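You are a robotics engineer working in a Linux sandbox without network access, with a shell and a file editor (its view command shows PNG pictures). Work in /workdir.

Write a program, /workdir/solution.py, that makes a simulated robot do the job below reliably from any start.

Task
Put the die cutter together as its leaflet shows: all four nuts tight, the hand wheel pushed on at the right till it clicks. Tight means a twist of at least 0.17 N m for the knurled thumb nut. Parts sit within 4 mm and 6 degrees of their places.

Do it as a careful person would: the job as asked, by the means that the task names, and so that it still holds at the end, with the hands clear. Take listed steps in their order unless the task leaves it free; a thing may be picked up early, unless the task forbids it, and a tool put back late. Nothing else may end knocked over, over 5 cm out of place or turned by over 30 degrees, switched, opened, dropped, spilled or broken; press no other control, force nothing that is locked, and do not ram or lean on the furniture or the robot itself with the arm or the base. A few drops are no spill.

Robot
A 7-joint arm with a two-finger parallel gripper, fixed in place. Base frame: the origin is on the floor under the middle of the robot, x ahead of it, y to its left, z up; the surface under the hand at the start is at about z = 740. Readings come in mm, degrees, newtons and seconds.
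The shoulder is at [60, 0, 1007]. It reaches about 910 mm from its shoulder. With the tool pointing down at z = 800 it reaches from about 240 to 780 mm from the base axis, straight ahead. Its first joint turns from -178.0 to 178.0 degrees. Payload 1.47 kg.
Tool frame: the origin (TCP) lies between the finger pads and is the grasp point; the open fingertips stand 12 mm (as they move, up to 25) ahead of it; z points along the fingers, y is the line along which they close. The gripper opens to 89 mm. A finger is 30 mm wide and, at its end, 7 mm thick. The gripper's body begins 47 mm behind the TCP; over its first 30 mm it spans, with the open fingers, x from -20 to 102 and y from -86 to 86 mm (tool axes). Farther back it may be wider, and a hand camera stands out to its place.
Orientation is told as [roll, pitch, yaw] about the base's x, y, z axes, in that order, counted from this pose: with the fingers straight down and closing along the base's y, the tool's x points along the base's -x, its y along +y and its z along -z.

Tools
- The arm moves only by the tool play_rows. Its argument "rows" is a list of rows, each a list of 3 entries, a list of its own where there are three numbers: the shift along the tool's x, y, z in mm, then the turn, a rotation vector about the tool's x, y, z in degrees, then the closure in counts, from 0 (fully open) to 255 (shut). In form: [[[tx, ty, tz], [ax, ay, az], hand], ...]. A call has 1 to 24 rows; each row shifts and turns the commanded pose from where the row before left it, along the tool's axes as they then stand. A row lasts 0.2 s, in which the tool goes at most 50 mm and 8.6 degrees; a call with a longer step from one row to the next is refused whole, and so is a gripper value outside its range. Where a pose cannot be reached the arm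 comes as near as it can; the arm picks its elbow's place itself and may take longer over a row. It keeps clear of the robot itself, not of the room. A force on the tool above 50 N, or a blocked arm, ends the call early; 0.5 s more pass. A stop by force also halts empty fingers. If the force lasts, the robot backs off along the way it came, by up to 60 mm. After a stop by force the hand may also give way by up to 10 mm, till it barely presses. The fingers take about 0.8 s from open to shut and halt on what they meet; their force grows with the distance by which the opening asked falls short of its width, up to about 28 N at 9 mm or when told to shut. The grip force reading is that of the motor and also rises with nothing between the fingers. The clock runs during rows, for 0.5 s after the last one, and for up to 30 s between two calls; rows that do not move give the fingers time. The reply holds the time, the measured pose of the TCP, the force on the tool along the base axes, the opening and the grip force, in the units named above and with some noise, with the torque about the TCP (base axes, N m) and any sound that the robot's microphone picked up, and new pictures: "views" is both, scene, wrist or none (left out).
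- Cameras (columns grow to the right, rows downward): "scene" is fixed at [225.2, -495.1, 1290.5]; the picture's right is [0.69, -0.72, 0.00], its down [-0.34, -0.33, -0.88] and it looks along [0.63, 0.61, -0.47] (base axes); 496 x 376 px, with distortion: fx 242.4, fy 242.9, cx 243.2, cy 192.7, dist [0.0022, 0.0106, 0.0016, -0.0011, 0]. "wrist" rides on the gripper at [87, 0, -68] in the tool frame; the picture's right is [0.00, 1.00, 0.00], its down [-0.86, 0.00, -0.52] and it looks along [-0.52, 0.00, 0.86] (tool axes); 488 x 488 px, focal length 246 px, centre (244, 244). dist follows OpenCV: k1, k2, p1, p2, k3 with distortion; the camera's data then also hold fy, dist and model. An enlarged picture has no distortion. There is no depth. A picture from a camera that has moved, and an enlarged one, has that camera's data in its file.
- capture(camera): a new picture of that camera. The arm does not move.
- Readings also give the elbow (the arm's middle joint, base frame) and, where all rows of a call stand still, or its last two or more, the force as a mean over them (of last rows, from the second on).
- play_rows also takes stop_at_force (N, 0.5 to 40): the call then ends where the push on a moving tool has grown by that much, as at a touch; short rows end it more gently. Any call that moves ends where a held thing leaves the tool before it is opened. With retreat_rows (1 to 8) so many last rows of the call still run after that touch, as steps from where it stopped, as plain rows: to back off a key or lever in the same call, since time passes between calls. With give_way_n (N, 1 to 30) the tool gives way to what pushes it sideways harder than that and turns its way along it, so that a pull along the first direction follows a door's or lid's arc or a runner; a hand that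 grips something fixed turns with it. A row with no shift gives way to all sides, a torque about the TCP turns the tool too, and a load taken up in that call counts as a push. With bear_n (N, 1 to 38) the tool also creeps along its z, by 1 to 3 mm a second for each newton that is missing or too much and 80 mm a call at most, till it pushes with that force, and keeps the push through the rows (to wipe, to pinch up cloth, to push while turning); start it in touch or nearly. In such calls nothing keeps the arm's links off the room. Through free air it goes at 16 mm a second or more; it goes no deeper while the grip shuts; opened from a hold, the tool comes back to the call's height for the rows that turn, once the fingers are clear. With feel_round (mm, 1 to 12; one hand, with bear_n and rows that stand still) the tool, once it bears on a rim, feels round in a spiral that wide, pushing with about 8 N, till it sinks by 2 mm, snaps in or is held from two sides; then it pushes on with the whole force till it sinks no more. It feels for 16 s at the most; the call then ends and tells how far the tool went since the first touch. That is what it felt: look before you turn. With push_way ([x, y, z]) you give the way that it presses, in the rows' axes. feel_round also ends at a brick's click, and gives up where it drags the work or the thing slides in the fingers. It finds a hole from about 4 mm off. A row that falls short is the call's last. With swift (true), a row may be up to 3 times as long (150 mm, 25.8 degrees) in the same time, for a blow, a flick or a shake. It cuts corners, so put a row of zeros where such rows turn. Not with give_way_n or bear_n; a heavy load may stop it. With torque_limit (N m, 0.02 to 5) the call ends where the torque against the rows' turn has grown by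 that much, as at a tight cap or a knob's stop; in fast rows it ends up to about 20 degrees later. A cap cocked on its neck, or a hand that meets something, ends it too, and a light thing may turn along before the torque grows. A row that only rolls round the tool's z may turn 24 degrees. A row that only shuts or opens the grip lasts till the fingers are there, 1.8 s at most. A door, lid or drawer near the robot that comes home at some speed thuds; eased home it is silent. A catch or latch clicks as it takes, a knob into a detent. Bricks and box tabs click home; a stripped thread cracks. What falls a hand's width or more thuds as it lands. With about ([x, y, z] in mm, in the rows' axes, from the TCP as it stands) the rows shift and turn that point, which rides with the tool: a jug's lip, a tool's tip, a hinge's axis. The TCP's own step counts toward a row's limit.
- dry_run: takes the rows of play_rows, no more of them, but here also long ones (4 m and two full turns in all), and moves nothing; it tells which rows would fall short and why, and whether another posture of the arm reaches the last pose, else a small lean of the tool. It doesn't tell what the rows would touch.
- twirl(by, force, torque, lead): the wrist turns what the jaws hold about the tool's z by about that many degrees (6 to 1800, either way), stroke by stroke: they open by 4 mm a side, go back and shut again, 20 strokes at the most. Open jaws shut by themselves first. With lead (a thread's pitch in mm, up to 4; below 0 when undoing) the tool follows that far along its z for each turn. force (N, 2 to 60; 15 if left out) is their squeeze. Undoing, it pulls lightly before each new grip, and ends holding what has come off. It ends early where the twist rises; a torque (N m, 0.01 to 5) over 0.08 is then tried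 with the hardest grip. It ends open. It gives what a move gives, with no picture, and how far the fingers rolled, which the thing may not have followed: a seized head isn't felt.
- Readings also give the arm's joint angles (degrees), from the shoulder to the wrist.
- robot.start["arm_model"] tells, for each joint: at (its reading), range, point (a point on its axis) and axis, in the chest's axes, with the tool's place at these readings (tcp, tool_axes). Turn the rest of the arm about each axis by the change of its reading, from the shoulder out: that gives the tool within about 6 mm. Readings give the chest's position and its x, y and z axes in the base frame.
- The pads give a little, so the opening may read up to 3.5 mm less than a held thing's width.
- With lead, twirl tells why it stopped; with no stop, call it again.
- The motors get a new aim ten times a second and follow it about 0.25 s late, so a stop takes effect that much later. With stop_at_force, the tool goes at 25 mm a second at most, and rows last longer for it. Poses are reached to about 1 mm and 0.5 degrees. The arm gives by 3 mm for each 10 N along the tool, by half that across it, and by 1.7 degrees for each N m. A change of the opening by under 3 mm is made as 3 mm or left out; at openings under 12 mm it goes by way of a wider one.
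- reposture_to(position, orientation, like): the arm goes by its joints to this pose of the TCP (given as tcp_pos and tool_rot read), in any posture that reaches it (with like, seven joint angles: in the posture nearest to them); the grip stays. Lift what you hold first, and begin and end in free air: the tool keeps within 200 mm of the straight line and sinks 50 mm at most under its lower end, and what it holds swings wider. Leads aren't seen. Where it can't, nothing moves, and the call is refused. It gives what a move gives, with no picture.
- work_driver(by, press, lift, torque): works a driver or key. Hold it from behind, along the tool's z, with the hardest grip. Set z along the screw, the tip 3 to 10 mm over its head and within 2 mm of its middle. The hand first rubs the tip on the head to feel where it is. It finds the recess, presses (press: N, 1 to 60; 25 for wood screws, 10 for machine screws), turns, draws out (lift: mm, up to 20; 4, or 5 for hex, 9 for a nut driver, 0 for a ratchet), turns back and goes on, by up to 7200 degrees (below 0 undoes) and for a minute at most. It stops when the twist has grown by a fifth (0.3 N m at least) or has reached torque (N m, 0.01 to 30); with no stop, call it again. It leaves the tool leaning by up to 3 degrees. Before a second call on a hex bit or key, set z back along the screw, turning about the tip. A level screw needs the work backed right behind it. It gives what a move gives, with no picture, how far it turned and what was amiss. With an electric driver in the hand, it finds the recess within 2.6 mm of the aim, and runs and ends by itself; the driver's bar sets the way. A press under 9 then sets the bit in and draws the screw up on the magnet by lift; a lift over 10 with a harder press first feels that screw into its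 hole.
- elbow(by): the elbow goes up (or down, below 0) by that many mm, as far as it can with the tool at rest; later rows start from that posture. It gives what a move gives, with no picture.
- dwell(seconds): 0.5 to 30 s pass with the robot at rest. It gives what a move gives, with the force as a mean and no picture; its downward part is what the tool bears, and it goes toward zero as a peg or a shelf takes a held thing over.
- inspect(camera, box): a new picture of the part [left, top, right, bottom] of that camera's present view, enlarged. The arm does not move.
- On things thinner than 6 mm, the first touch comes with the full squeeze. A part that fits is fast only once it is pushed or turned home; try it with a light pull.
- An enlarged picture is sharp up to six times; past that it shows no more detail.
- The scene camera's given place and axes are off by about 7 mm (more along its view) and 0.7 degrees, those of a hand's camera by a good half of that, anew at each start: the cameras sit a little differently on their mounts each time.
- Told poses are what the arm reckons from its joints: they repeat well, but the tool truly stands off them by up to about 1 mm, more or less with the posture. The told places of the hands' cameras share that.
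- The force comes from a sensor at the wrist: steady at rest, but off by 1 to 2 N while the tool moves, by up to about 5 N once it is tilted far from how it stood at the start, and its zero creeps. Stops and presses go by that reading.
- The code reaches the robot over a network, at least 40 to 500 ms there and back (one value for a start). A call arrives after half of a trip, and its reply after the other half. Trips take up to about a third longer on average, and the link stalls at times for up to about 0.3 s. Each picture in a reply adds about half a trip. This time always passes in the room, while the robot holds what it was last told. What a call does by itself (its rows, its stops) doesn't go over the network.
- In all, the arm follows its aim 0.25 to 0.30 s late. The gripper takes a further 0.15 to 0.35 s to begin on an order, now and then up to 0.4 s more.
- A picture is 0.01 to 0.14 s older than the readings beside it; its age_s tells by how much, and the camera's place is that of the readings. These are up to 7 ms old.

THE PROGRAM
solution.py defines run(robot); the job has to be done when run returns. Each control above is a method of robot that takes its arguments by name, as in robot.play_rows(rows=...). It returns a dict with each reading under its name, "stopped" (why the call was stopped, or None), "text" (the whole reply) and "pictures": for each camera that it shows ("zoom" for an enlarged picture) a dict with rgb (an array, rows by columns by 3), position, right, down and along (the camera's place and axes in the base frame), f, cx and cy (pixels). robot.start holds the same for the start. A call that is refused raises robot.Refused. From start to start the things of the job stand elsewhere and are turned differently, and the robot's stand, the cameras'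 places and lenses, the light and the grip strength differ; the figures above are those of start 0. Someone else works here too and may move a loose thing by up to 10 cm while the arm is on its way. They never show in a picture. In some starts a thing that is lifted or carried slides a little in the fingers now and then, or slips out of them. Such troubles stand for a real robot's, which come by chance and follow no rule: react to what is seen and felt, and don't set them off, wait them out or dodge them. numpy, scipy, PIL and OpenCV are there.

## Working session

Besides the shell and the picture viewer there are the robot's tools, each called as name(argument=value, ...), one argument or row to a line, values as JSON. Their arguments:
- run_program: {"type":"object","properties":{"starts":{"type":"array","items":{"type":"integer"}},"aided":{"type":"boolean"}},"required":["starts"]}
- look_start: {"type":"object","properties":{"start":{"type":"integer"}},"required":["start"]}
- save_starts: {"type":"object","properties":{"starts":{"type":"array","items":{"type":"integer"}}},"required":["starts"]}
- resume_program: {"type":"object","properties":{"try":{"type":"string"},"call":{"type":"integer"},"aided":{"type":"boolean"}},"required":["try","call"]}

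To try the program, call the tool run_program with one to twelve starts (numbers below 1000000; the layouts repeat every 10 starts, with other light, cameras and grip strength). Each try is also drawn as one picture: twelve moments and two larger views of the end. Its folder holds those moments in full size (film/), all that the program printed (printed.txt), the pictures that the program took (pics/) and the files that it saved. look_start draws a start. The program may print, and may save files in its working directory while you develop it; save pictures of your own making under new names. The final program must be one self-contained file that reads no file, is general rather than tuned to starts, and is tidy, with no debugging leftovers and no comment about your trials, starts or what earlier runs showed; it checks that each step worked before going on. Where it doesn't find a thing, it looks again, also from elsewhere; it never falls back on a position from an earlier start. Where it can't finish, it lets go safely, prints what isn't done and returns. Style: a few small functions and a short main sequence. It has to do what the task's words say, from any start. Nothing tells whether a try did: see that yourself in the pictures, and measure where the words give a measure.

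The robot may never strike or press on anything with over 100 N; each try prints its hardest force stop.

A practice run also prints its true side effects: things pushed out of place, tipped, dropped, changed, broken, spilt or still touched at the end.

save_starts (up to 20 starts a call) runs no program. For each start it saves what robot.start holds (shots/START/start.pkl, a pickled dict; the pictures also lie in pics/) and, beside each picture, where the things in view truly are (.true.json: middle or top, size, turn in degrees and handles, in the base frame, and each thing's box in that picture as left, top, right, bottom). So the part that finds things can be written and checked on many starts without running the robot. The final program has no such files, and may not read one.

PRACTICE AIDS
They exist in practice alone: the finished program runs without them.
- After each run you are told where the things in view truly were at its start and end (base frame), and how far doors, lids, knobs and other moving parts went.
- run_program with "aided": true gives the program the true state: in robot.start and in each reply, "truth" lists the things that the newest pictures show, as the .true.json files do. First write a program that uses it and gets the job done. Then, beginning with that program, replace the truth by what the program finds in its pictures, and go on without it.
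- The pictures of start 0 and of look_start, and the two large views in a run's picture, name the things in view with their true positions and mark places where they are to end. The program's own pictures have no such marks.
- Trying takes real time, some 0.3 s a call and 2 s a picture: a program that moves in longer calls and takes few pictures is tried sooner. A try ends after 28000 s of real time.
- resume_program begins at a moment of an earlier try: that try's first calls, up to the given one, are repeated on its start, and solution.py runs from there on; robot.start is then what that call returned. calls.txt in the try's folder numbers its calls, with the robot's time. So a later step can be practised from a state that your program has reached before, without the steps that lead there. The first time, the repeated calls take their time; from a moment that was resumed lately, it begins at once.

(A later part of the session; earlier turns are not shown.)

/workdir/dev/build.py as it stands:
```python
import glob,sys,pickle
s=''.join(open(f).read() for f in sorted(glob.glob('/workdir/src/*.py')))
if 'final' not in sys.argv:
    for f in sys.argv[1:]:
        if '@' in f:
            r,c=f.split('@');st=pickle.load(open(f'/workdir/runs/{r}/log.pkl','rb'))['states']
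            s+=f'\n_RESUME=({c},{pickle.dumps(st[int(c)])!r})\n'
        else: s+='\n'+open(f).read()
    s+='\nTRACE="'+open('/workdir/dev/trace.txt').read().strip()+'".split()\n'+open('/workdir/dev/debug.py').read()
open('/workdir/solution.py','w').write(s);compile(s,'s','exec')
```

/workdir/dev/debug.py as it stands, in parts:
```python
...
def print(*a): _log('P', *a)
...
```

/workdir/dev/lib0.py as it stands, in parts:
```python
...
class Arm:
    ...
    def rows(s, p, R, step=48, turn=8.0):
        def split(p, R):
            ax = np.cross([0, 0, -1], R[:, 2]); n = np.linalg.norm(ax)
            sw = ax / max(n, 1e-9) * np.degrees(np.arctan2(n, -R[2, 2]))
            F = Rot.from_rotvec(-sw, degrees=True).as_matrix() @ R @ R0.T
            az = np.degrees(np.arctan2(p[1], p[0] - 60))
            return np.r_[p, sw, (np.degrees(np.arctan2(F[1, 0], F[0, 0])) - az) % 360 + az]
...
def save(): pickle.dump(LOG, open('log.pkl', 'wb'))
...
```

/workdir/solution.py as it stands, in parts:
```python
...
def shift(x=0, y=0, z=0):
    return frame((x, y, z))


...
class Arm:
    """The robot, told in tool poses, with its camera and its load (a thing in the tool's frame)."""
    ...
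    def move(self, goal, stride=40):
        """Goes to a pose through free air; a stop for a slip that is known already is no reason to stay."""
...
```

resume_program(
  try="034_start55",
  call=109,
)

```text
start 55: the program ran to its end; ended at 190 s after 1 calls; force stops 0; side effects: dc low0 is still touched; picture: runs/036_start55/film.png
truly, at the start (base frame, mm): tall bearing block middle [560.0, 256.0, 771.0], turned -97.0 degrees; tall bearing block middle [663.0, 80.0, 747.0], turned -93.0 degrees; short bearing block middle [411.0, 58.0, 758.0], turned -71.0 degrees; short bearing block middle [344.0, 120.0, 758.0], turned 177.0 degrees; bearing cap middle [603.0, 328.0, 754.0], turned -167.0 degrees; bearing cap middle [501.0, 367.0, 754.0], turned 113.0 degrees; cutting plate middle [677.0, 168.0, 759.0], turned -93.0 degrees; top bridge middle [698.0, 280.0, 761.0], turned 28.0 degrees; black drive roller middle [674.0, -243.0, 762.0], turned 1.0 degrees; steel top roller middle [739.0, -234.0, 762.0], turned 1.0 degrees; hand wheel middle [602.0, -247.0, 775.0], turned -71.0 degrees; knurled thumb nut middle [516.0, -214.0, 755.0], turned 5.0 degrees; knurled thumb nut middle [383.0, -224.0, 747.0], turned 61.0 degrees; knurled thumb nut middle [544.0, -287.0, 755.0], turned 149.0 degrees; knurled thumb nut middle [314.0, -202.0, 747.0], turned -5.0 degrees; wide parts board middle [622.0, 246.0, 748.0], turned -93.0 degrees
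truly, at the end (base frame, mm): tall bearing block middle [565.0, 21.0, 928.0], turned -90.0 degrees; tall bearing block middle [663.0, 80.0, 747.0], turned -93.0 degrees; short bearing block middle [411.0, 58.0, 758.0], turned -71.0 degrees; short bearing block middle [344.0, 120.0, 758.0], turned 177.0 degrees; bearing cap middle [603.0, 328.0, 754.0], turned -167.0 degrees; bearing cap middle [501.0, 367.0, 754.0], turned 113.0 degrees; cutting plate middle [677.0, 168.0, 759.0], turned -93.0 degrees; top bridge middle [698.0, 280.0, 761.0], turned 28.0 degrees; black drive roller middle [674.0, -243.0, 762.0], turned 1.0 degrees; steel top roller middle [739.0, -234.0, 762.0], turned 1.0 degrees; hand wheel middle [602.0, -247.0, 775.0], turned -71.0 degrees; knurled thumb nut middle [516.0, -214.0, 755.0], turned 5.0 degrees; knurled thumb nut middle [383.0, -224.0, 747.0], turned 61.0 degrees; knurled thumb nut middle [544.0, -287.0, 755.0], turned 149.0 degrees; knurled thumb nut middle [314.0, -202.0, 747.0], turned -5.0 degrees; wide parts board middle [622.0, 246.0, 748.0], turned -93.0 degrees
None [565.   21.8 926.9]
None [564.6  21.4 966.1]
```

```bash
cd /workdir && python dev/build.py final && awk 'length>120{print FILENAME": "FNR}' solution.py; md5sum solution.py tmp/solution_037.py
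```

```text
ea3d71d87e56f6231f94afb8928d8bf6  solution.py
ea3d71d87e56f6231f94afb8928d8bf6  tmp/solution_037.py
```

```bash
cd /workdir && python - <<'EOF'
import solution as S, numpy as np
class R:
    class Refused(Exception): pass
    def __init__(s,stops):
        s.stops=list(stops);s.p=np.array([565.,21,927]);s.n=0;s.start=s.reply(None)
    def reply(s,stop): return dict(tcp_pos=s.p.tolist(),tool_rot=[0,0,180],width=0.0,stopped=stop,text='')
    def play_rows(s,rows,**k):
        s.n+=1;stop=s.stops.pop(0) if s.stops else None
        for r in rows[:1] if stop else rows: s.p[2]-=r[0][2]
        return s.reply(stop)
msg="stopped in row 1: the held thing left the tool; the commanded pose is now the measured one"
for stops in ([],[msg],[msg,msg],[msg]*5,["stopped in row 1: force"]):
    r=R(stops);a=S.Arm(r)
    try: a.move(S.shift(z=90)@a.pose,10);out='ok'
    except S.Trouble as e: out=str(e)[:40]
    print(len(stops),r.n,r.p[2].round(),out)
EOF
rm -rf __pycache__
```

```text
0 1 1017.0 ok
1 2 1017.0 ok
2 3 1017.0 ok
5 3 954.0 a move was stopped: stopped in row 1: th
1 1 936.0 a move was stopped: stopped in row 1: fo
```

run_program(
  starts=[60,61,62,63,64,65,66,67,68,69],
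  aided=false,
)

```text
start 60: the program ran to its end; ended at 2407 s after 901 calls; force stops 0; side effects: none; picture: runs/037_start60/film.png
truly, at the start (base frame, mm): tall bearing block middle [717.0, 44.0, 763.0], turned 137.0 degrees; tall bearing block middle [707.0, -41.0, 763.0], turned -48.0 degrees; short bearing block middle [582.0, 503.0, 758.0], turned 83.0 degrees; short bearing block middle [391.0, 95.0, 758.0], turned -34.0 degrees; bearing cap middle [641.0, 382.0, 754.0], turned 143.0 degrees; bearing cap middle [342.0, 358.0, 746.0], turned -148.0 degrees; cutting plate middle [701.0, 204.0, 759.0], turned -89.0 degrees; top bridge middle [748.0, 298.0, 761.0], turned -175.0 degrees; black drive roller middle [667.0, -180.0, 762.0], turned -1.0 degrees; steel top roller middle [732.0, -174.0, 762.0], turned -1.0 degrees; hand wheel middle [595.0, -182.0, 775.0], turned -73.0 degrees; knurled thumb nut middle [398.0, 3.0, 747.0], turned -134.0 degrees; knurled thumb nut middle [421.0, -127.0, 747.0], turned -94.0 degrees; knurled thumb nut middle [525.0, -202.0, 755.0], turned 89.0 degrees; knurled thumb nut middle [462.0, -156.0, 747.0], turned -12.0 degrees
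truly, at the end (base frame, mm): tall bearing block middle [565.0, 71.0, 775.0], turned 90.0 degrees; tall bearing block middle [565.0, -11.0, 775.0], turned -90.0 degrees; short bearing block middle [565.0, 71.0, 816.0], turned 90.0 degrees; short bearing block middle [565.0, -10.0, 816.0], turned -90.0 degrees; bearing cap middle [565.0, 71.0, 841.0], turned 90.0 degrees; bearing cap middle [564.0, -11.0, 841.0], turned 90.0 degrees; cutting plate middle [565.0, 29.0, 809.0], turned -89.0 degrees; top bridge middle [565.0, 30.0, 860.0], turned 90.0 degrees; black drive roller middle [565.0, 25.0, 792.0], turned 0.0 degrees; steel top roller middle [565.0, 30.0, 829.0], turned -180.0 degrees; hand wheel middle [565.0, -35.0, 792.0], turned 0.0 degrees; knurled thumb nut middle [592.0, -11.0, 859.0], turned 124.0 degrees; knurled thumb nut middle [592.0, 71.0, 859.0], turned -101.0 degrees; knurled thumb nut middle [538.0, 71.0, 859.0], turned 92.0 degrees; knurled thumb nut middle [538.0, -11.0, 859.0], turned -46.0 degrees; narrow parts board middle [632.0, -182.0, 745.0], turned -91.0 degrees
Trying again: the cutting plate slipped out of the fingers.
Trying again: the short block slipped out of the fingers.
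Trying again: the cap is no longer where it was.

start 61: the program ran to its end; ended at 2747 s after 1269 calls; force stops 0; side effects: none; picture: runs/037_start61/film.png
truly, at the start (base frame, mm): tall bearing block middle [405.0, -161.0, 763.0], turned -78.0 degrees; tall bearing block middle [371.0, 166.0, 763.0], turned 120.0 degrees; short bearing block middle [775.0, -53.0, 758.0], turned -158.0 degrees; short bearing block middle [571.0, 298.0, 766.0], turned 37.0 degrees; bearing cap middle [766.0, 39.0, 746.0], turned 144.0 degrees; bearing cap middle [669.0, 397.0, 752.0], turned 30.0 degrees; cutting plate middle [735.0, 170.0, 759.0], turned -90.0 degrees; top bridge middle [828.0, 307.0, 760.0], turned -21.0 degrees; black drive roller middle [720.0, -219.0, 762.0], turned -6.0 degrees; steel top roller middle [785.0, -219.0, 762.0], turned -6.0 degrees; hand wheel middle [648.0, -214.0, 775.0], turned -79.0 degrees; knurled thumb nut middle [492.0, -33.0, 747.0], turned 43.0 degrees; knurled thumb nut middle [442.0, -232.0, 747.0], turned 128.0 degrees; knurled thumb nut middle [454.0, -310.0, 747.0], turned -55.0 degrees; knurled thumb nut middle [552.0, -286.0, 755.0], turned 152.0 degrees; wide parts board middle [675.0, 245.0, 748.0], turned -90.0 degrees
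truly, at the end (base frame, mm): tall bearing block middle [615.0, -60.0, 775.0], turned -90.0 degrees; tall bearing block middle [615.0, 21.0, 775.0], turned 90.0 degrees; short bearing block middle [615.0, 21.0, 816.0], turned -90.0 degrees; short bearing block middle [615.0, -60.0, 816.0], turned 90.0 degrees; bearing cap middle [614.0, -61.0, 841.0], turned 90.0 degrees; cutting plate middle [614.0, -19.0, 809.0], turned -90.0 degrees; top bridge middle [614.0, -19.0, 860.0], turned 90.0 degrees; black drive roller middle [615.0, -26.0, 792.0], turned 0.0 degrees; steel top roller middle [615.0, -20.0, 829.0], turned 180.0 degrees; hand wheel middle [615.0, -86.0, 792.0], turned 1.0 degrees; knurled thumb nut middle [642.0, 21.0, 859.0], turned -170.0 degrees; knurled thumb nut middle [588.0, 21.0, 859.0], turned 109.0 degrees; knurled thumb nut middle [588.0, -61.0, 859.0], turned 28.0 degrees; knurled thumb nut middle [642.0, -61.0, 859.0], turned 121.0 degrees; narrow parts board middle [685.0, -218.0, 745.0], turned -96.0 degrees; wide parts board middle [675.0, 245.0, 748.0], turned -90.0 degrees
Trying again: the cap slipped out of the fingers.
Trying again: the cap slipped out of the fingers.
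Trying again: the bridge slipped out of the fingers.
Trying again: the nut slipped out of the fingers.
Trying again: the nut is no longer where it was.
Trying again: the nut slipped out of the fingers.
Trying again: the nut slipped out of the fingers.
Trying again: the nut slipped out of the fingers.

start 62: the program ran to its end; ended at 2641 s after 1055 calls; force stops 0; side effects: none; picture: runs/037_start62/film.png
truly, at the start (base frame, mm): tall bearing block middle [487.0, -1.0, 763.0], turned 15.0 degrees; tall bearing block middle [650.0, -8.0, 753.0], turned -84.0 degrees; short bearing block middle [613.0, 530.0, 758.0], turned -94.0 degrees; short bearing block middle [630.0, 185.0, 751.0], turned -90.0 degrees; bearing cap middle [739.0, 94.0, 746.0], turned -170.0 degrees; bearing cap middle [464.0, 119.0, 746.0], turned -48.0 degrees; cutting plate middle [729.0, 271.0, 759.0], turned -90.0 degrees; top bridge middle [780.0, 379.0, 761.0], turned -147.0 degrees; black drive roller middle [709.0, -122.0, 762.0], turned 0.0 degrees; steel top roller middle [774.0, -115.0, 762.0], turned 0.0 degrees; hand wheel middle [637.0, -125.0, 775.0], turned -72.0 degrees; knurled thumb nut middle [545.0, -21.0, 747.0], turned 147.0 degrees; knurled thumb nut middle [484.0, -136.0, 747.0], turned 165.0 degrees; knurled thumb nut middle [447.0, -200.0, 747.0], turned -172.0 degrees; knurled thumb nut middle [529.0, -249.0, 747.0], turned -1.0 degrees
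truly, at the end (base frame, mm): tall bearing block middle [616.0, 122.0, 775.0], turned 90.0 degrees; tall bearing block middle [615.0, 40.0, 775.0], turned 90.0 degrees; short bearing block middle [615.0, 121.0, 816.0], turned -90.0 degrees; short bearing block middle [615.0, 39.0, 816.0], turned 90.0 degrees; bearing cap middle [616.0, 121.0, 841.0], turned 90.0 degrees; bearing cap middle [615.0, 40.0, 841.0], turned -90.0 degrees; cutting plate middle [615.0, 80.0, 809.0], turned -90.0 degrees; top bridge middle [614.0, 81.0, 860.0], turned 90.0 degrees; black drive roller middle [615.0, 75.0, 792.0], turned 0.0 degrees; steel top roller middle [615.0, 81.0, 829.0], turned 0.0 degrees; hand wheel middle [615.0, 14.0, 792.0], turned 0.0 degrees; knurled thumb nut middle [642.0, 121.0, 859.0], turned 45.0 degrees; knurled thumb nut middle [588.0, 121.0, 859.0], turned 125.0 degrees; knurled thumb nut middle [588.0, 39.0, 859.0], turned 136.0 degrees; knurled thumb nut middle [642.0, 39.0, 859.0], turned 77.0 degrees; narrow parts board middle [675.0, -125.0, 745.0], turned -90.0 degrees
Trying again: the short block is no longer where it was.

start 63: the program ran to its end; ended at 2120 s after 827 calls; force stops 0; side effects: none; picture: runs/037_start63/film.png
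truly, at the start (base frame, mm): tall bearing block middle [436.0, -32.0, 763.0], turned 100.0 degrees; tall bearing block middle [478.0, 161.0, 763.0], turned 103.0 degrees; short bearing block middle [547.0, 364.0, 766.0], turned 112.0 degrees; short bearing block middle [461.0, 481.0, 758.0], turned 3.0 degrees; bearing cap middle [661.0, 373.0, 754.0], turned 106.0 degrees; bearing cap middle [701.0, 188.0, 751.0], turned -159.0 degrees; cutting plate middle [735.0, 270.0, 759.0], turned -90.0 degrees; top bridge middle [815.0, 367.0, 761.0], turned -14.0 degrees; black drive roller middle [717.0, -168.0, 762.0], turned -8.0 degrees; steel top roller middle [782.0, -170.0, 762.0], turned -8.0 degrees; hand wheel middle [645.0, -160.0, 775.0], turned -81.0 degrees; knurled thumb nut middle [586.0, -87.0, 755.0], turned 82.0 degrees; knurled thumb nut middle [566.0, -131.0, 755.0], turned 137.0 degrees; knurled thumb nut middle [413.0, -101.0, 747.0], turned 106.0 degrees; knurled thumb nut middle [545.0, -240.0, 750.0], turned 4.0 degrees; narrow parts board middle [682.0, -165.0, 745.0], turned -98.0 degrees
truly, at the end (base frame, mm): tall bearing block middle [615.0, 121.0, 775.0], turned 90.0 degrees; short bearing block middle [615.0, 40.0, 816.0], turned 90.0 degrees; short bearing block middle [615.0, 121.0, 816.0], turned -90.0 degrees; bearing cap middle [615.0, 122.0, 841.0], turned 90.0 degrees; bearing cap middle [614.0, 39.0, 841.0], turned -90.0 degrees; cutting plate middle [615.0, 80.0, 809.0], turned -90.0 degrees; top bridge middle [616.0, 80.0, 860.0], turned -90.0 degrees; black drive roller middle [615.0, 74.0, 792.0], turned 0.0 degrees; steel top roller middle [615.0, 81.0, 829.0], turned 0.0 degrees; knurled thumb nut middle [588.0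, 39.0, 859.0], turned 61.0 degrees; knurled thumb nut middle [642.0, 39.0, 859.0], turned 130.0 degrees; knurled thumb nut middle [642.0, 121.0, 859.0], turned 101.0 degrees; knurled thumb nut middle [588.0, 121.0, 859.0], turned 129.0 degrees; narrow parts board middle [682.0, -165.0, 745.0], turned -98.0 degrees

start 64: the program ran to its end; ended at 1923 s after 807 calls; force stops 0; side effects: none; picture: runs/037_start64/film.png
truly, at the start (base frame, mm): tall bearing block middle [652.0, -148.0, 763.0], turned -64.0 degrees; tall bearing block middle [664.0, 236.0, 771.0], turned 43.0 degrees; short bearing block middle [517.0, 403.0, 758.0], turned 32.0 degrees; short bearing block middle [746.0, -101.0, 758.0], turned 9.0 degrees; bearing cap middle [674.0, 329.0, 754.0], turned 9.0 degrees; bearing cap middle [524.0, 182.0, 754.0], turned 33.0 degrees; cutting plate middle [701.0, 119.0, 759.0], turned -89.0 degrees; top bridge middle [769.0, 294.0, 761.0], turned 58.0 degrees; black drive roller middle [674.0, -295.0, 762.0], turned -2.0 degrees; steel top roller middle [739.0, -290.0, 762.0], turned -2.0 degrees; hand wheel middle [602.0, -295.0, 775.0], turned -74.0 degrees; knurled thumb nut middle [503.0, -178.0, 747.0], turned 148.0 degrees; knurled thumb nut middle [404.0, -227.0, 747.0], turned -25.0 degrees; knurled thumb nut middle [460.0, -257.0, 747.0], turned -146.0 degrees; knurled thumb nut middle [506.0, -327.0, 755.0], turned 59.0 degrees
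truly, at the end (base frame, mm): tall bearing block middle [565.0, -29.0, 775.0], turned -90.0 degrees; tall bearing block middle [565.0, -111.0, 775.0], turned 90.0 degrees; short bearing block middle [565.0, -111.0, 816.0], turned -90.0 degrees; short bearing block middle [566.0, -29.0, 816.0], turned 90.0 degrees; bearing cap middle [566.0, -29.0, 841.0], turned -90.0 degrees; bearing cap middle [565.0, -111.0, 841.0], turned 90.0 degrees; cutting plate middle [565.0, -70.0, 809.0], turned -90.0 degrees; top bridge middle [564.0, -71.0, 860.0], turned 90.0 degrees; black drive roller middle [565.0, -76.0, 792.0], turned 0.0 degrees; steel top roller middle [565.0, -71.0, 829.0], turned 179.0 degrees; knurled thumb nut middle [538.0, -111.0, 859.0], turned -33.0 degrees; knurled thumb nut middle [538.0, -29.0, 859.0], turned -12.0 degrees; knurled thumb nut middle [592.0, -111.0, 859.0], turned -88.0 degrees; knurled thumb nut middle [592.0, -29.0, 859.0], turned 141.0 degrees; wide parts board middle [640.0, 193.0, 748.0], turned -89.0 degrees

start 65: the program ran to its end; ended at 2353 s after 829 calls; force stops 0; side effects: none; picture: runs/037_start65/film.png
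truly, at the start (base frame, mm): tall bearing block middle [560.0, 256.0, 771.0], turned -97.0 degrees; tall bearing block middle [663.0, 80.0, 747.0], turned -93.0 degrees; short bearing block middle [411.0, 58.0, 758.0], turned -71.0 degrees; short bearing block middle [344.0, 120.0, 758.0], turned 177.0 degrees; bearing cap middle [603.0, 328.0, 754.0], turned -167.0 degrees; bearing cap middle [501.0, 367.0, 754.0], turned 113.0 degrees; cutting plate middle [677.0, 168.0, 759.0], turned -93.0 degrees; top bridge middle [698.0, 280.0, 761.0], turned 28.0 degrees; black drive roller middle [674.0, -243.0, 762.0], turned 1.0 degrees; steel top roller middle [739.0, -234.0, 762.0], turned 1.0 degrees; hand wheel middle [602.0, -247.0, 775.0], turned -71.0 degrees; knurled thumb nut middle [516.0, -214.0, 755.0], turned 5.0 degrees; knurled thumb nut middle [383.0, -224.0, 747.0], turned 61.0 degrees; knurled thumb nut middle [544.0, -287.0, 755.0], turned 149.0 degrees; knurled thumb nut middle [314.0, -202.0, 747.0], turned -5.0 degrees; wide parts board middle [622.0, 246.0, 748.0], turned -93.0 degrees
truly, at the end (base frame, mm): tall bearing block middle [565.0, -61.0, 775.0], turned -90.0 degrees; tall bearing block middle [566.0, 22.0, 775.0], turned 90.0 degrees; short bearing block middle [565.0, -61.0, 816.0], turned -90.0 degrees; short bearing block middle [565.0, 22.0, 816.0], turned 90.0 degrees; bearing cap middle [565.0, -61.0, 841.0], turned 90.0 degrees; cutting plate middle [565.0, -20.0, 809.0], turned -90.0 degrees; top bridge middle [564.0, -20.0, 860.0], turned 90.0 degrees; black drive roller middle [565.0, -25.0, 792.0], turned 0.0 degrees; steel top roller middle [565.0, -20.0, 829.0], turned -180.0 degrees; hand wheel middle [565.0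, -85.0, 792.0], turned 0.0 degrees; knurled thumb nut middle [538.0, 21.0, 859.0], turned 18.0 degrees; knurled thumb nut middle [538.0, -61.0, 859.0], turned 170.0 degrees; knurled thumb nut middle [592.0, -61.0, 859.0], turned -124.0 degrees; knurled thumb nut middle [592.0, 21.0, 859.0], turned -28.0 degrees; wide parts board middle [622.0, 246.0, 748.0], turned -93.0 degrees; narrow parts board middle [640.0, -246.0, 745.0], turned -89.0 degrees

start 66: the program ran to its end; ended at 2335 s after 1069 calls; force stops 0; side effects: none; picture: runs/037_start66/film.png
truly, at the start (base frame, mm): tall bearing block middle [683.0, 73.0, 763.0], turned 135.0 degrees; tall bearing block middle [693.0, 184.0, 763.0], turned 53.0 degrees; short bearing block middle [382.0, 283.0, 758.0], turned -93.0 degrees; short bearing block middle [369.0, 414.0, 758.0], turned 50.0 degrees; bearing cap middle [459.0, 381.0, 746.0], turned -107.0 degrees; bearing cap middle [464.0, 611.0, 746.0], turned 136.0 degrees; cutting plate middle [700.0, 321.0, 759.0], turned -89.0 degrees; top bridge middle [679.0, 514.0, 761.0], turned -77.0 degrees; black drive roller middle [677.0, -78.0, 762.0], turned -2.0 degrees; steel top roller middle [742.0, -73.0, 762.0], turned -2.0 degrees; hand wheel middle [605.0, -78.0, 775.0], turned -74.0 degrees; knurled thumb nut middle [399.0, 71.0, 747.0], turned -76.0 degrees; knurled thumb nut middle [563.0, -2.0, 755.0], turned 105.0 degrees; knurled thumb nut middle [407.0, -18.0, 747.0], turned 20.0 degrees; knurled thumb nut middle [451.0, -166.0, 747.0], turned -15.0 degrees
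truly, at the end (base frame, mm): tall bearing block middle [565.0, 89.0, 775.0], turned 90.0 degrees; tall bearing block middle [565.0, 171.0, 775.0], turned 90.0 degrees; short bearing block middle [565.0, 88.0, 816.0], turned -90.0 degrees; short bearing block middle [566.0, 171.0, 816.0], turned -90.0 degrees; bearing cap middle [565.0, 89.0, 841.0], turned -90.0 degrees; bearing cap middle [565.0, 171.0, 841.0], turned 90.0 degrees; cutting plate middle [566.0, 130.0, 809.0], turned -90.0 degrees; top bridge middle [565.0, 129.0, 860.0], turned -90.0 degrees; black drive roller middle [565.0, 124.0, 792.0], turned 0.0 degrees; steel top roller middle [566.0, 131.0, 829.0], turned 180.0 degrees; hand wheel middle [566.0, 64.0, 792.0], turned -180.0 degrees; knurled thumb nut middle [538.0, 171.0, 859.0], turned -143.0 degrees; knurled thumb nut middle [538.0, 89.0, 859.0], turned 104.0 degrees; knurled thumb nut middle [592.0, 171.0, 859.0], turned 32.0 degrees; knurled thumb nut middle [592.0, 89.0, 859.0], turned -49.0 degrees; narrow parts board middle [641.0, -79.0, 745.0], turned -92.0 degrees
Trying again: the cap slipped out of the fingers.
Trying again: the cap is no longer where it was.
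Trying again: the cap slipped out of the fingers.
Trying again: the hand wheel does not click on.

start 67: the program ran to its end; ended at 1969 s after 838 calls; force stops 0; side effects: none; picture: runs/037_start67/film.png
truly, at the start (base frame, mm): tall bearing block middle [409.0, 130.0, 763.0], turned -56.0 degrees; tall bearing block middle [493.0, -133.0, 763.0], turned 56.0 degrees; short bearing block middle [769.0, -11.0, 758.0], turned -80.0 degrees; short bearing block middle [384.0, 304.0, 758.0], turned -28.0 degrees; bearing cap middle [602.0, 362.0, 754.0], turned -71.0 degrees; bearing cap middle [490.0, 140.0, 746.0], turned 145.0 degrees; cutting plate middle [752.0, 178.0, 759.0], turned -87.0 degrees; top bridge middle [812.0, 325.0, 761.0], turned -144.0 degrees; black drive roller middle [705.0, -268.0, 762.0], turned 0.0 degrees; steel top roller middle [770.0, -261.0, 762.0], turned 0.0 degrees; hand wheel middle [633.0, -270.0, 775.0], turned -73.0 degrees; knurled thumb nut middle [495.0, -29.0, 747.0], turned 94.0 degrees; knurled thumb nut middle [363.0, -131.0, 747.0], turned 129.0 degrees; knurled thumb nut middle [424.0, -166.0, 747.0], turned 138.0 degrees; knurled thumb nut middle [508.0, -287.0, 747.0], turned -71.0 degrees; wide parts board middle [688.0, 250.0, 748.0], turned -87.0 degrees
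truly, at the end (base frame, mm): tall bearing block middle [615.0, -60.0, 775.0], turned -90.0 degrees; tall bearing block middle [614.0, 22.0, 775.0], turned 90.0 degrees; short bearing block middle [615.0, 21.0, 816.0], turned 90.0 degrees; short bearing block middle [615.0, -61.0, 816.0], turned -90.0 degrees; bearing cap middle [615.0, 22.0, 841.0], turned -91.0 degrees; bearing cap middle [615.0, -61.0, 841.0], turned 90.0 degrees; cutting plate middle [615.0, -20.0, 809.0], turned -90.0 degrees; top bridge middle [616.0, -20.0, 860.0], turned -90.0 degrees; black drive roller middle [614.0, -26.0, 792.0], turned 0.0 degrees; steel top roller middle [615.0, -20.0, 829.0], turned -180.0 degrees; hand wheel middle [614.0, -86.0, 792.0], turned -1.0 degrees; knurled thumb nut middle [642.0, -61.0, 859.0], turned -103.0 degrees; knurled thumb nut middle [588.0, -61.0, 859.0], turned 128.0 degrees; knurled thumb nut middle [588.0, 21.0, 859.0], turned 114.0 degrees; knurled thumb nut middle [642.0, 21.0, 859.0], turned -62.0 degrees

start 68: the program ran to its end; ended at 2091 s after 942 calls; force stops 0; side effects: none; picture: runs/037_start68/film.png
truly, at the start (base frame, mm): tall bearing block middle [445.0, 262.0, 763.0], turned -162.0 degrees; tall bearing block middle [745.0, 25.0, 763.0], turned -10.0 degrees; short bearing block middle [514.0, 352.0, 766.0], turned -164.0 degrees; short bearing block middle [666.0, 106.0, 758.0], turned 159.0 degrees; bearing cap middle [726.0, 449.0, 754.0], turned 143.0 degrees; bearing cap middle [604.0, 505.0, 746.0], turned 67.0 degrees; cutting plate middle [695.0, 244.0, 759.0], turned -88.0 degrees; top bridge middle [784.0, 347.0, 759.0], turned -87.0 degrees; black drive roller middle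 [659.0, -172.0, 762.0], turned 0.0 degrees; steel top roller middle [724.0, -165.0, 762.0], turned 0.0 degrees; hand wheel middle [587.0, -175.0, 775.0], turned -72.0 degrees; knurled thumb nut middle [463.0, 20.0, 747.0], turned 90.0 degrees; knurled thumb nut middle [502.0, -102.0, 755.0], turned -82.0 degrees; knurled thumb nut middle [376.0, -105.0, 747.0], turned -90.0 degrees; knurled thumb nut middle [441.0, -218.0, 747.0], turned -148.0 degrees; narrow parts board middle [625.0, -175.0, 745.0], turned -90.0 degrees
truly, at the end (base frame, mm): tall bearing block middle [565.0, -11.0, 775.0], turned 90.0 degrees; tall bearing block middle [565.0, 70.0, 775.0], turned -90.0 degrees; short bearing block middle [565.0, 71.0, 816.0], turned 90.0 degrees; short bearing block middle [565.0, -11.0, 816.0], turned 90.0 degrees; bearing cap middle [564.0, 70.0, 841.0], turned 90.0 degrees; bearing cap middle [564.0, -10.0, 841.0], turned 90.0 degrees; cutting plate middle [565.0, 30.0, 809.0], turned -90.0 degrees; top bridge middle [565.0, 30.0, 860.0], turned 90.0 degrees; black drive roller middle [565.0, 24.0, 792.0], turned 0.0 degrees; steel top roller middle [565.0, 30.0, 829.0], turned -180.0 degrees; hand wheel middle [565.0, -37.0, 792.0], turned 1.0 degrees; knurled thumb nut middle [538.0, -11.0, 859.0], turned -172.0 degrees; knurled thumb nut middle [592.0, 71.0, 859.0], turned -86.0 degrees; knurled thumb nut middle [538.0, 71.0, 859.0], turned -124.0 degrees; knurled thumb nut middle [592.0, -11.0, 859.0], turned 140.0 degrees; narrow parts board middle [625.0, -175.0, 745.0], turned -90.0 degrees
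Trying again: the fingers missed the bridge.

start 69: the program ran to its end; ended at 2066 s after 872 calls; force stops 0; side effects: none; picture: runs/037_start69/film.png
truly, at the start (base frame, mm): tall bearing block middle [706.0, 149.0, 763.0], turned 83.0 degrees; tall bearing block middle [680.0, 23.0, 763.0], turned 175.0 degrees; short bearing block middle [619.0, 182.0, 764.0], turned -22.0 degrees; short bearing block middle [445.0, 179.0, 758.0], turned 11.0 degrees; bearing cap middle [651.0, 424.0, 754.0], turned -172.0 degrees; bearing cap middle [750.0, 372.0, 754.0], turned 138.0 degrees; cutting plate middle [684.0, 267.0, 759.0], turned -90.0 degrees; top bridge middle [605.0, 548.0, 753.0], turned -56.0 degrees; black drive roller middle [673.0, -124.0, 762.0], turned -1.0 degrees; steel top roller middle [738.0, -118.0, 762.0], turned -1.0 degrees; hand wheel middle [601.0, -126.0, 775.0], turned -73.0 degrees; knurled thumb nut middle [362.0, 4.0, 747.0], turned 79.0 degrees; knurled thumb nut middle [532.0, -104.0, 755.0], turned 89.0 degrees; knurled thumb nut middle [465.0, -83.0, 747.0], turned 120.0 degrees; knurled thumb nut middle [447.0, -129.0, 747.0], turned -24.0 degrees; wide parts board middle [624.0, 342.0, 748.0], turned -90.0 degrees
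truly, at the end (base frame, mm): tall bearing block middle [565.0, 120.0, 775.0], turned 90.0 degrees; tall bearing block middle [565.0, 39.0, 775.0], turned 90.0 degrees; short bearing block middle [565.0, 39.0, 816.0], turned -90.0 degrees; short bearing block middle [565.0, 121.0, 816.0], turned -90.0 degrees; bearing cap middle [564.0, 121.0, 841.0], turned 90.0 degrees; bearing cap middle [565.0, 39.0, 841.0], turned 90.0 degrees; cutting plate middle [566.0, 80.0, 809.0], turned -90.0 degrees; top bridge middle [565.0, 79.0, 860.0], turned -90.0 degrees; black drive roller middle [565.0, 74.0, 792.0], turned 0.0 degrees; steel top roller middle [565.0, 81.0, 829.0], turned 180.0 degrees; hand wheel middle [565.0, 14.0, 792.0], turned 0.0 degrees; knurled thumb nut middle [538.0, 121.0, 859.0], turned 135.0 degrees; knurled thumb nut middle [592.0, 39.0, 859.0], turned 22.0 degrees; knurled thumb nut middle [538.0, 39.0, 859.0], turned 96.0 degrees; knurled thumb nut middle [592.0, 121.0, 859.0], turned -76.0 degrees; narrow parts board middle [638.0, -126.0, 745.0], turned -91.0 degrees
Trying again: the cap is no longer where it was.
```

```bash
cd /workdir && python - <<'EOF'
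from PIL import Image, ImageDraw
import glob,re
def pics(s): return sorted(glob.glob(f'runs/037_start{s}/pics/*_zoom.png'),key=lambda f:int(re.findall(r'(\d+)_zoom',f)[0]))
fs=pics(66)[-24:-3]+[pics(63)[-5],pics(63)[-4],pics(64)[-5],pics(64)[-4],pics(67)[-5],pics(67)[-4],pics(65)[-5]]
out=Image.new('RGB',(7*215,4*215))
for k,f in enumerate(fs):
    c=Image.open(f).convert('RGB').resize((215,215),Image.LANCZOS);ImageDraw.Draw(c).text((3,3),f[14:16]+' '+f.split('/')[-1][:-9],fill=(0,255,255));out.paste(c,(215*(k%7),215*(k//7)))
out.save('tmp/m.png')
EOF
```

```text
(no output)
```

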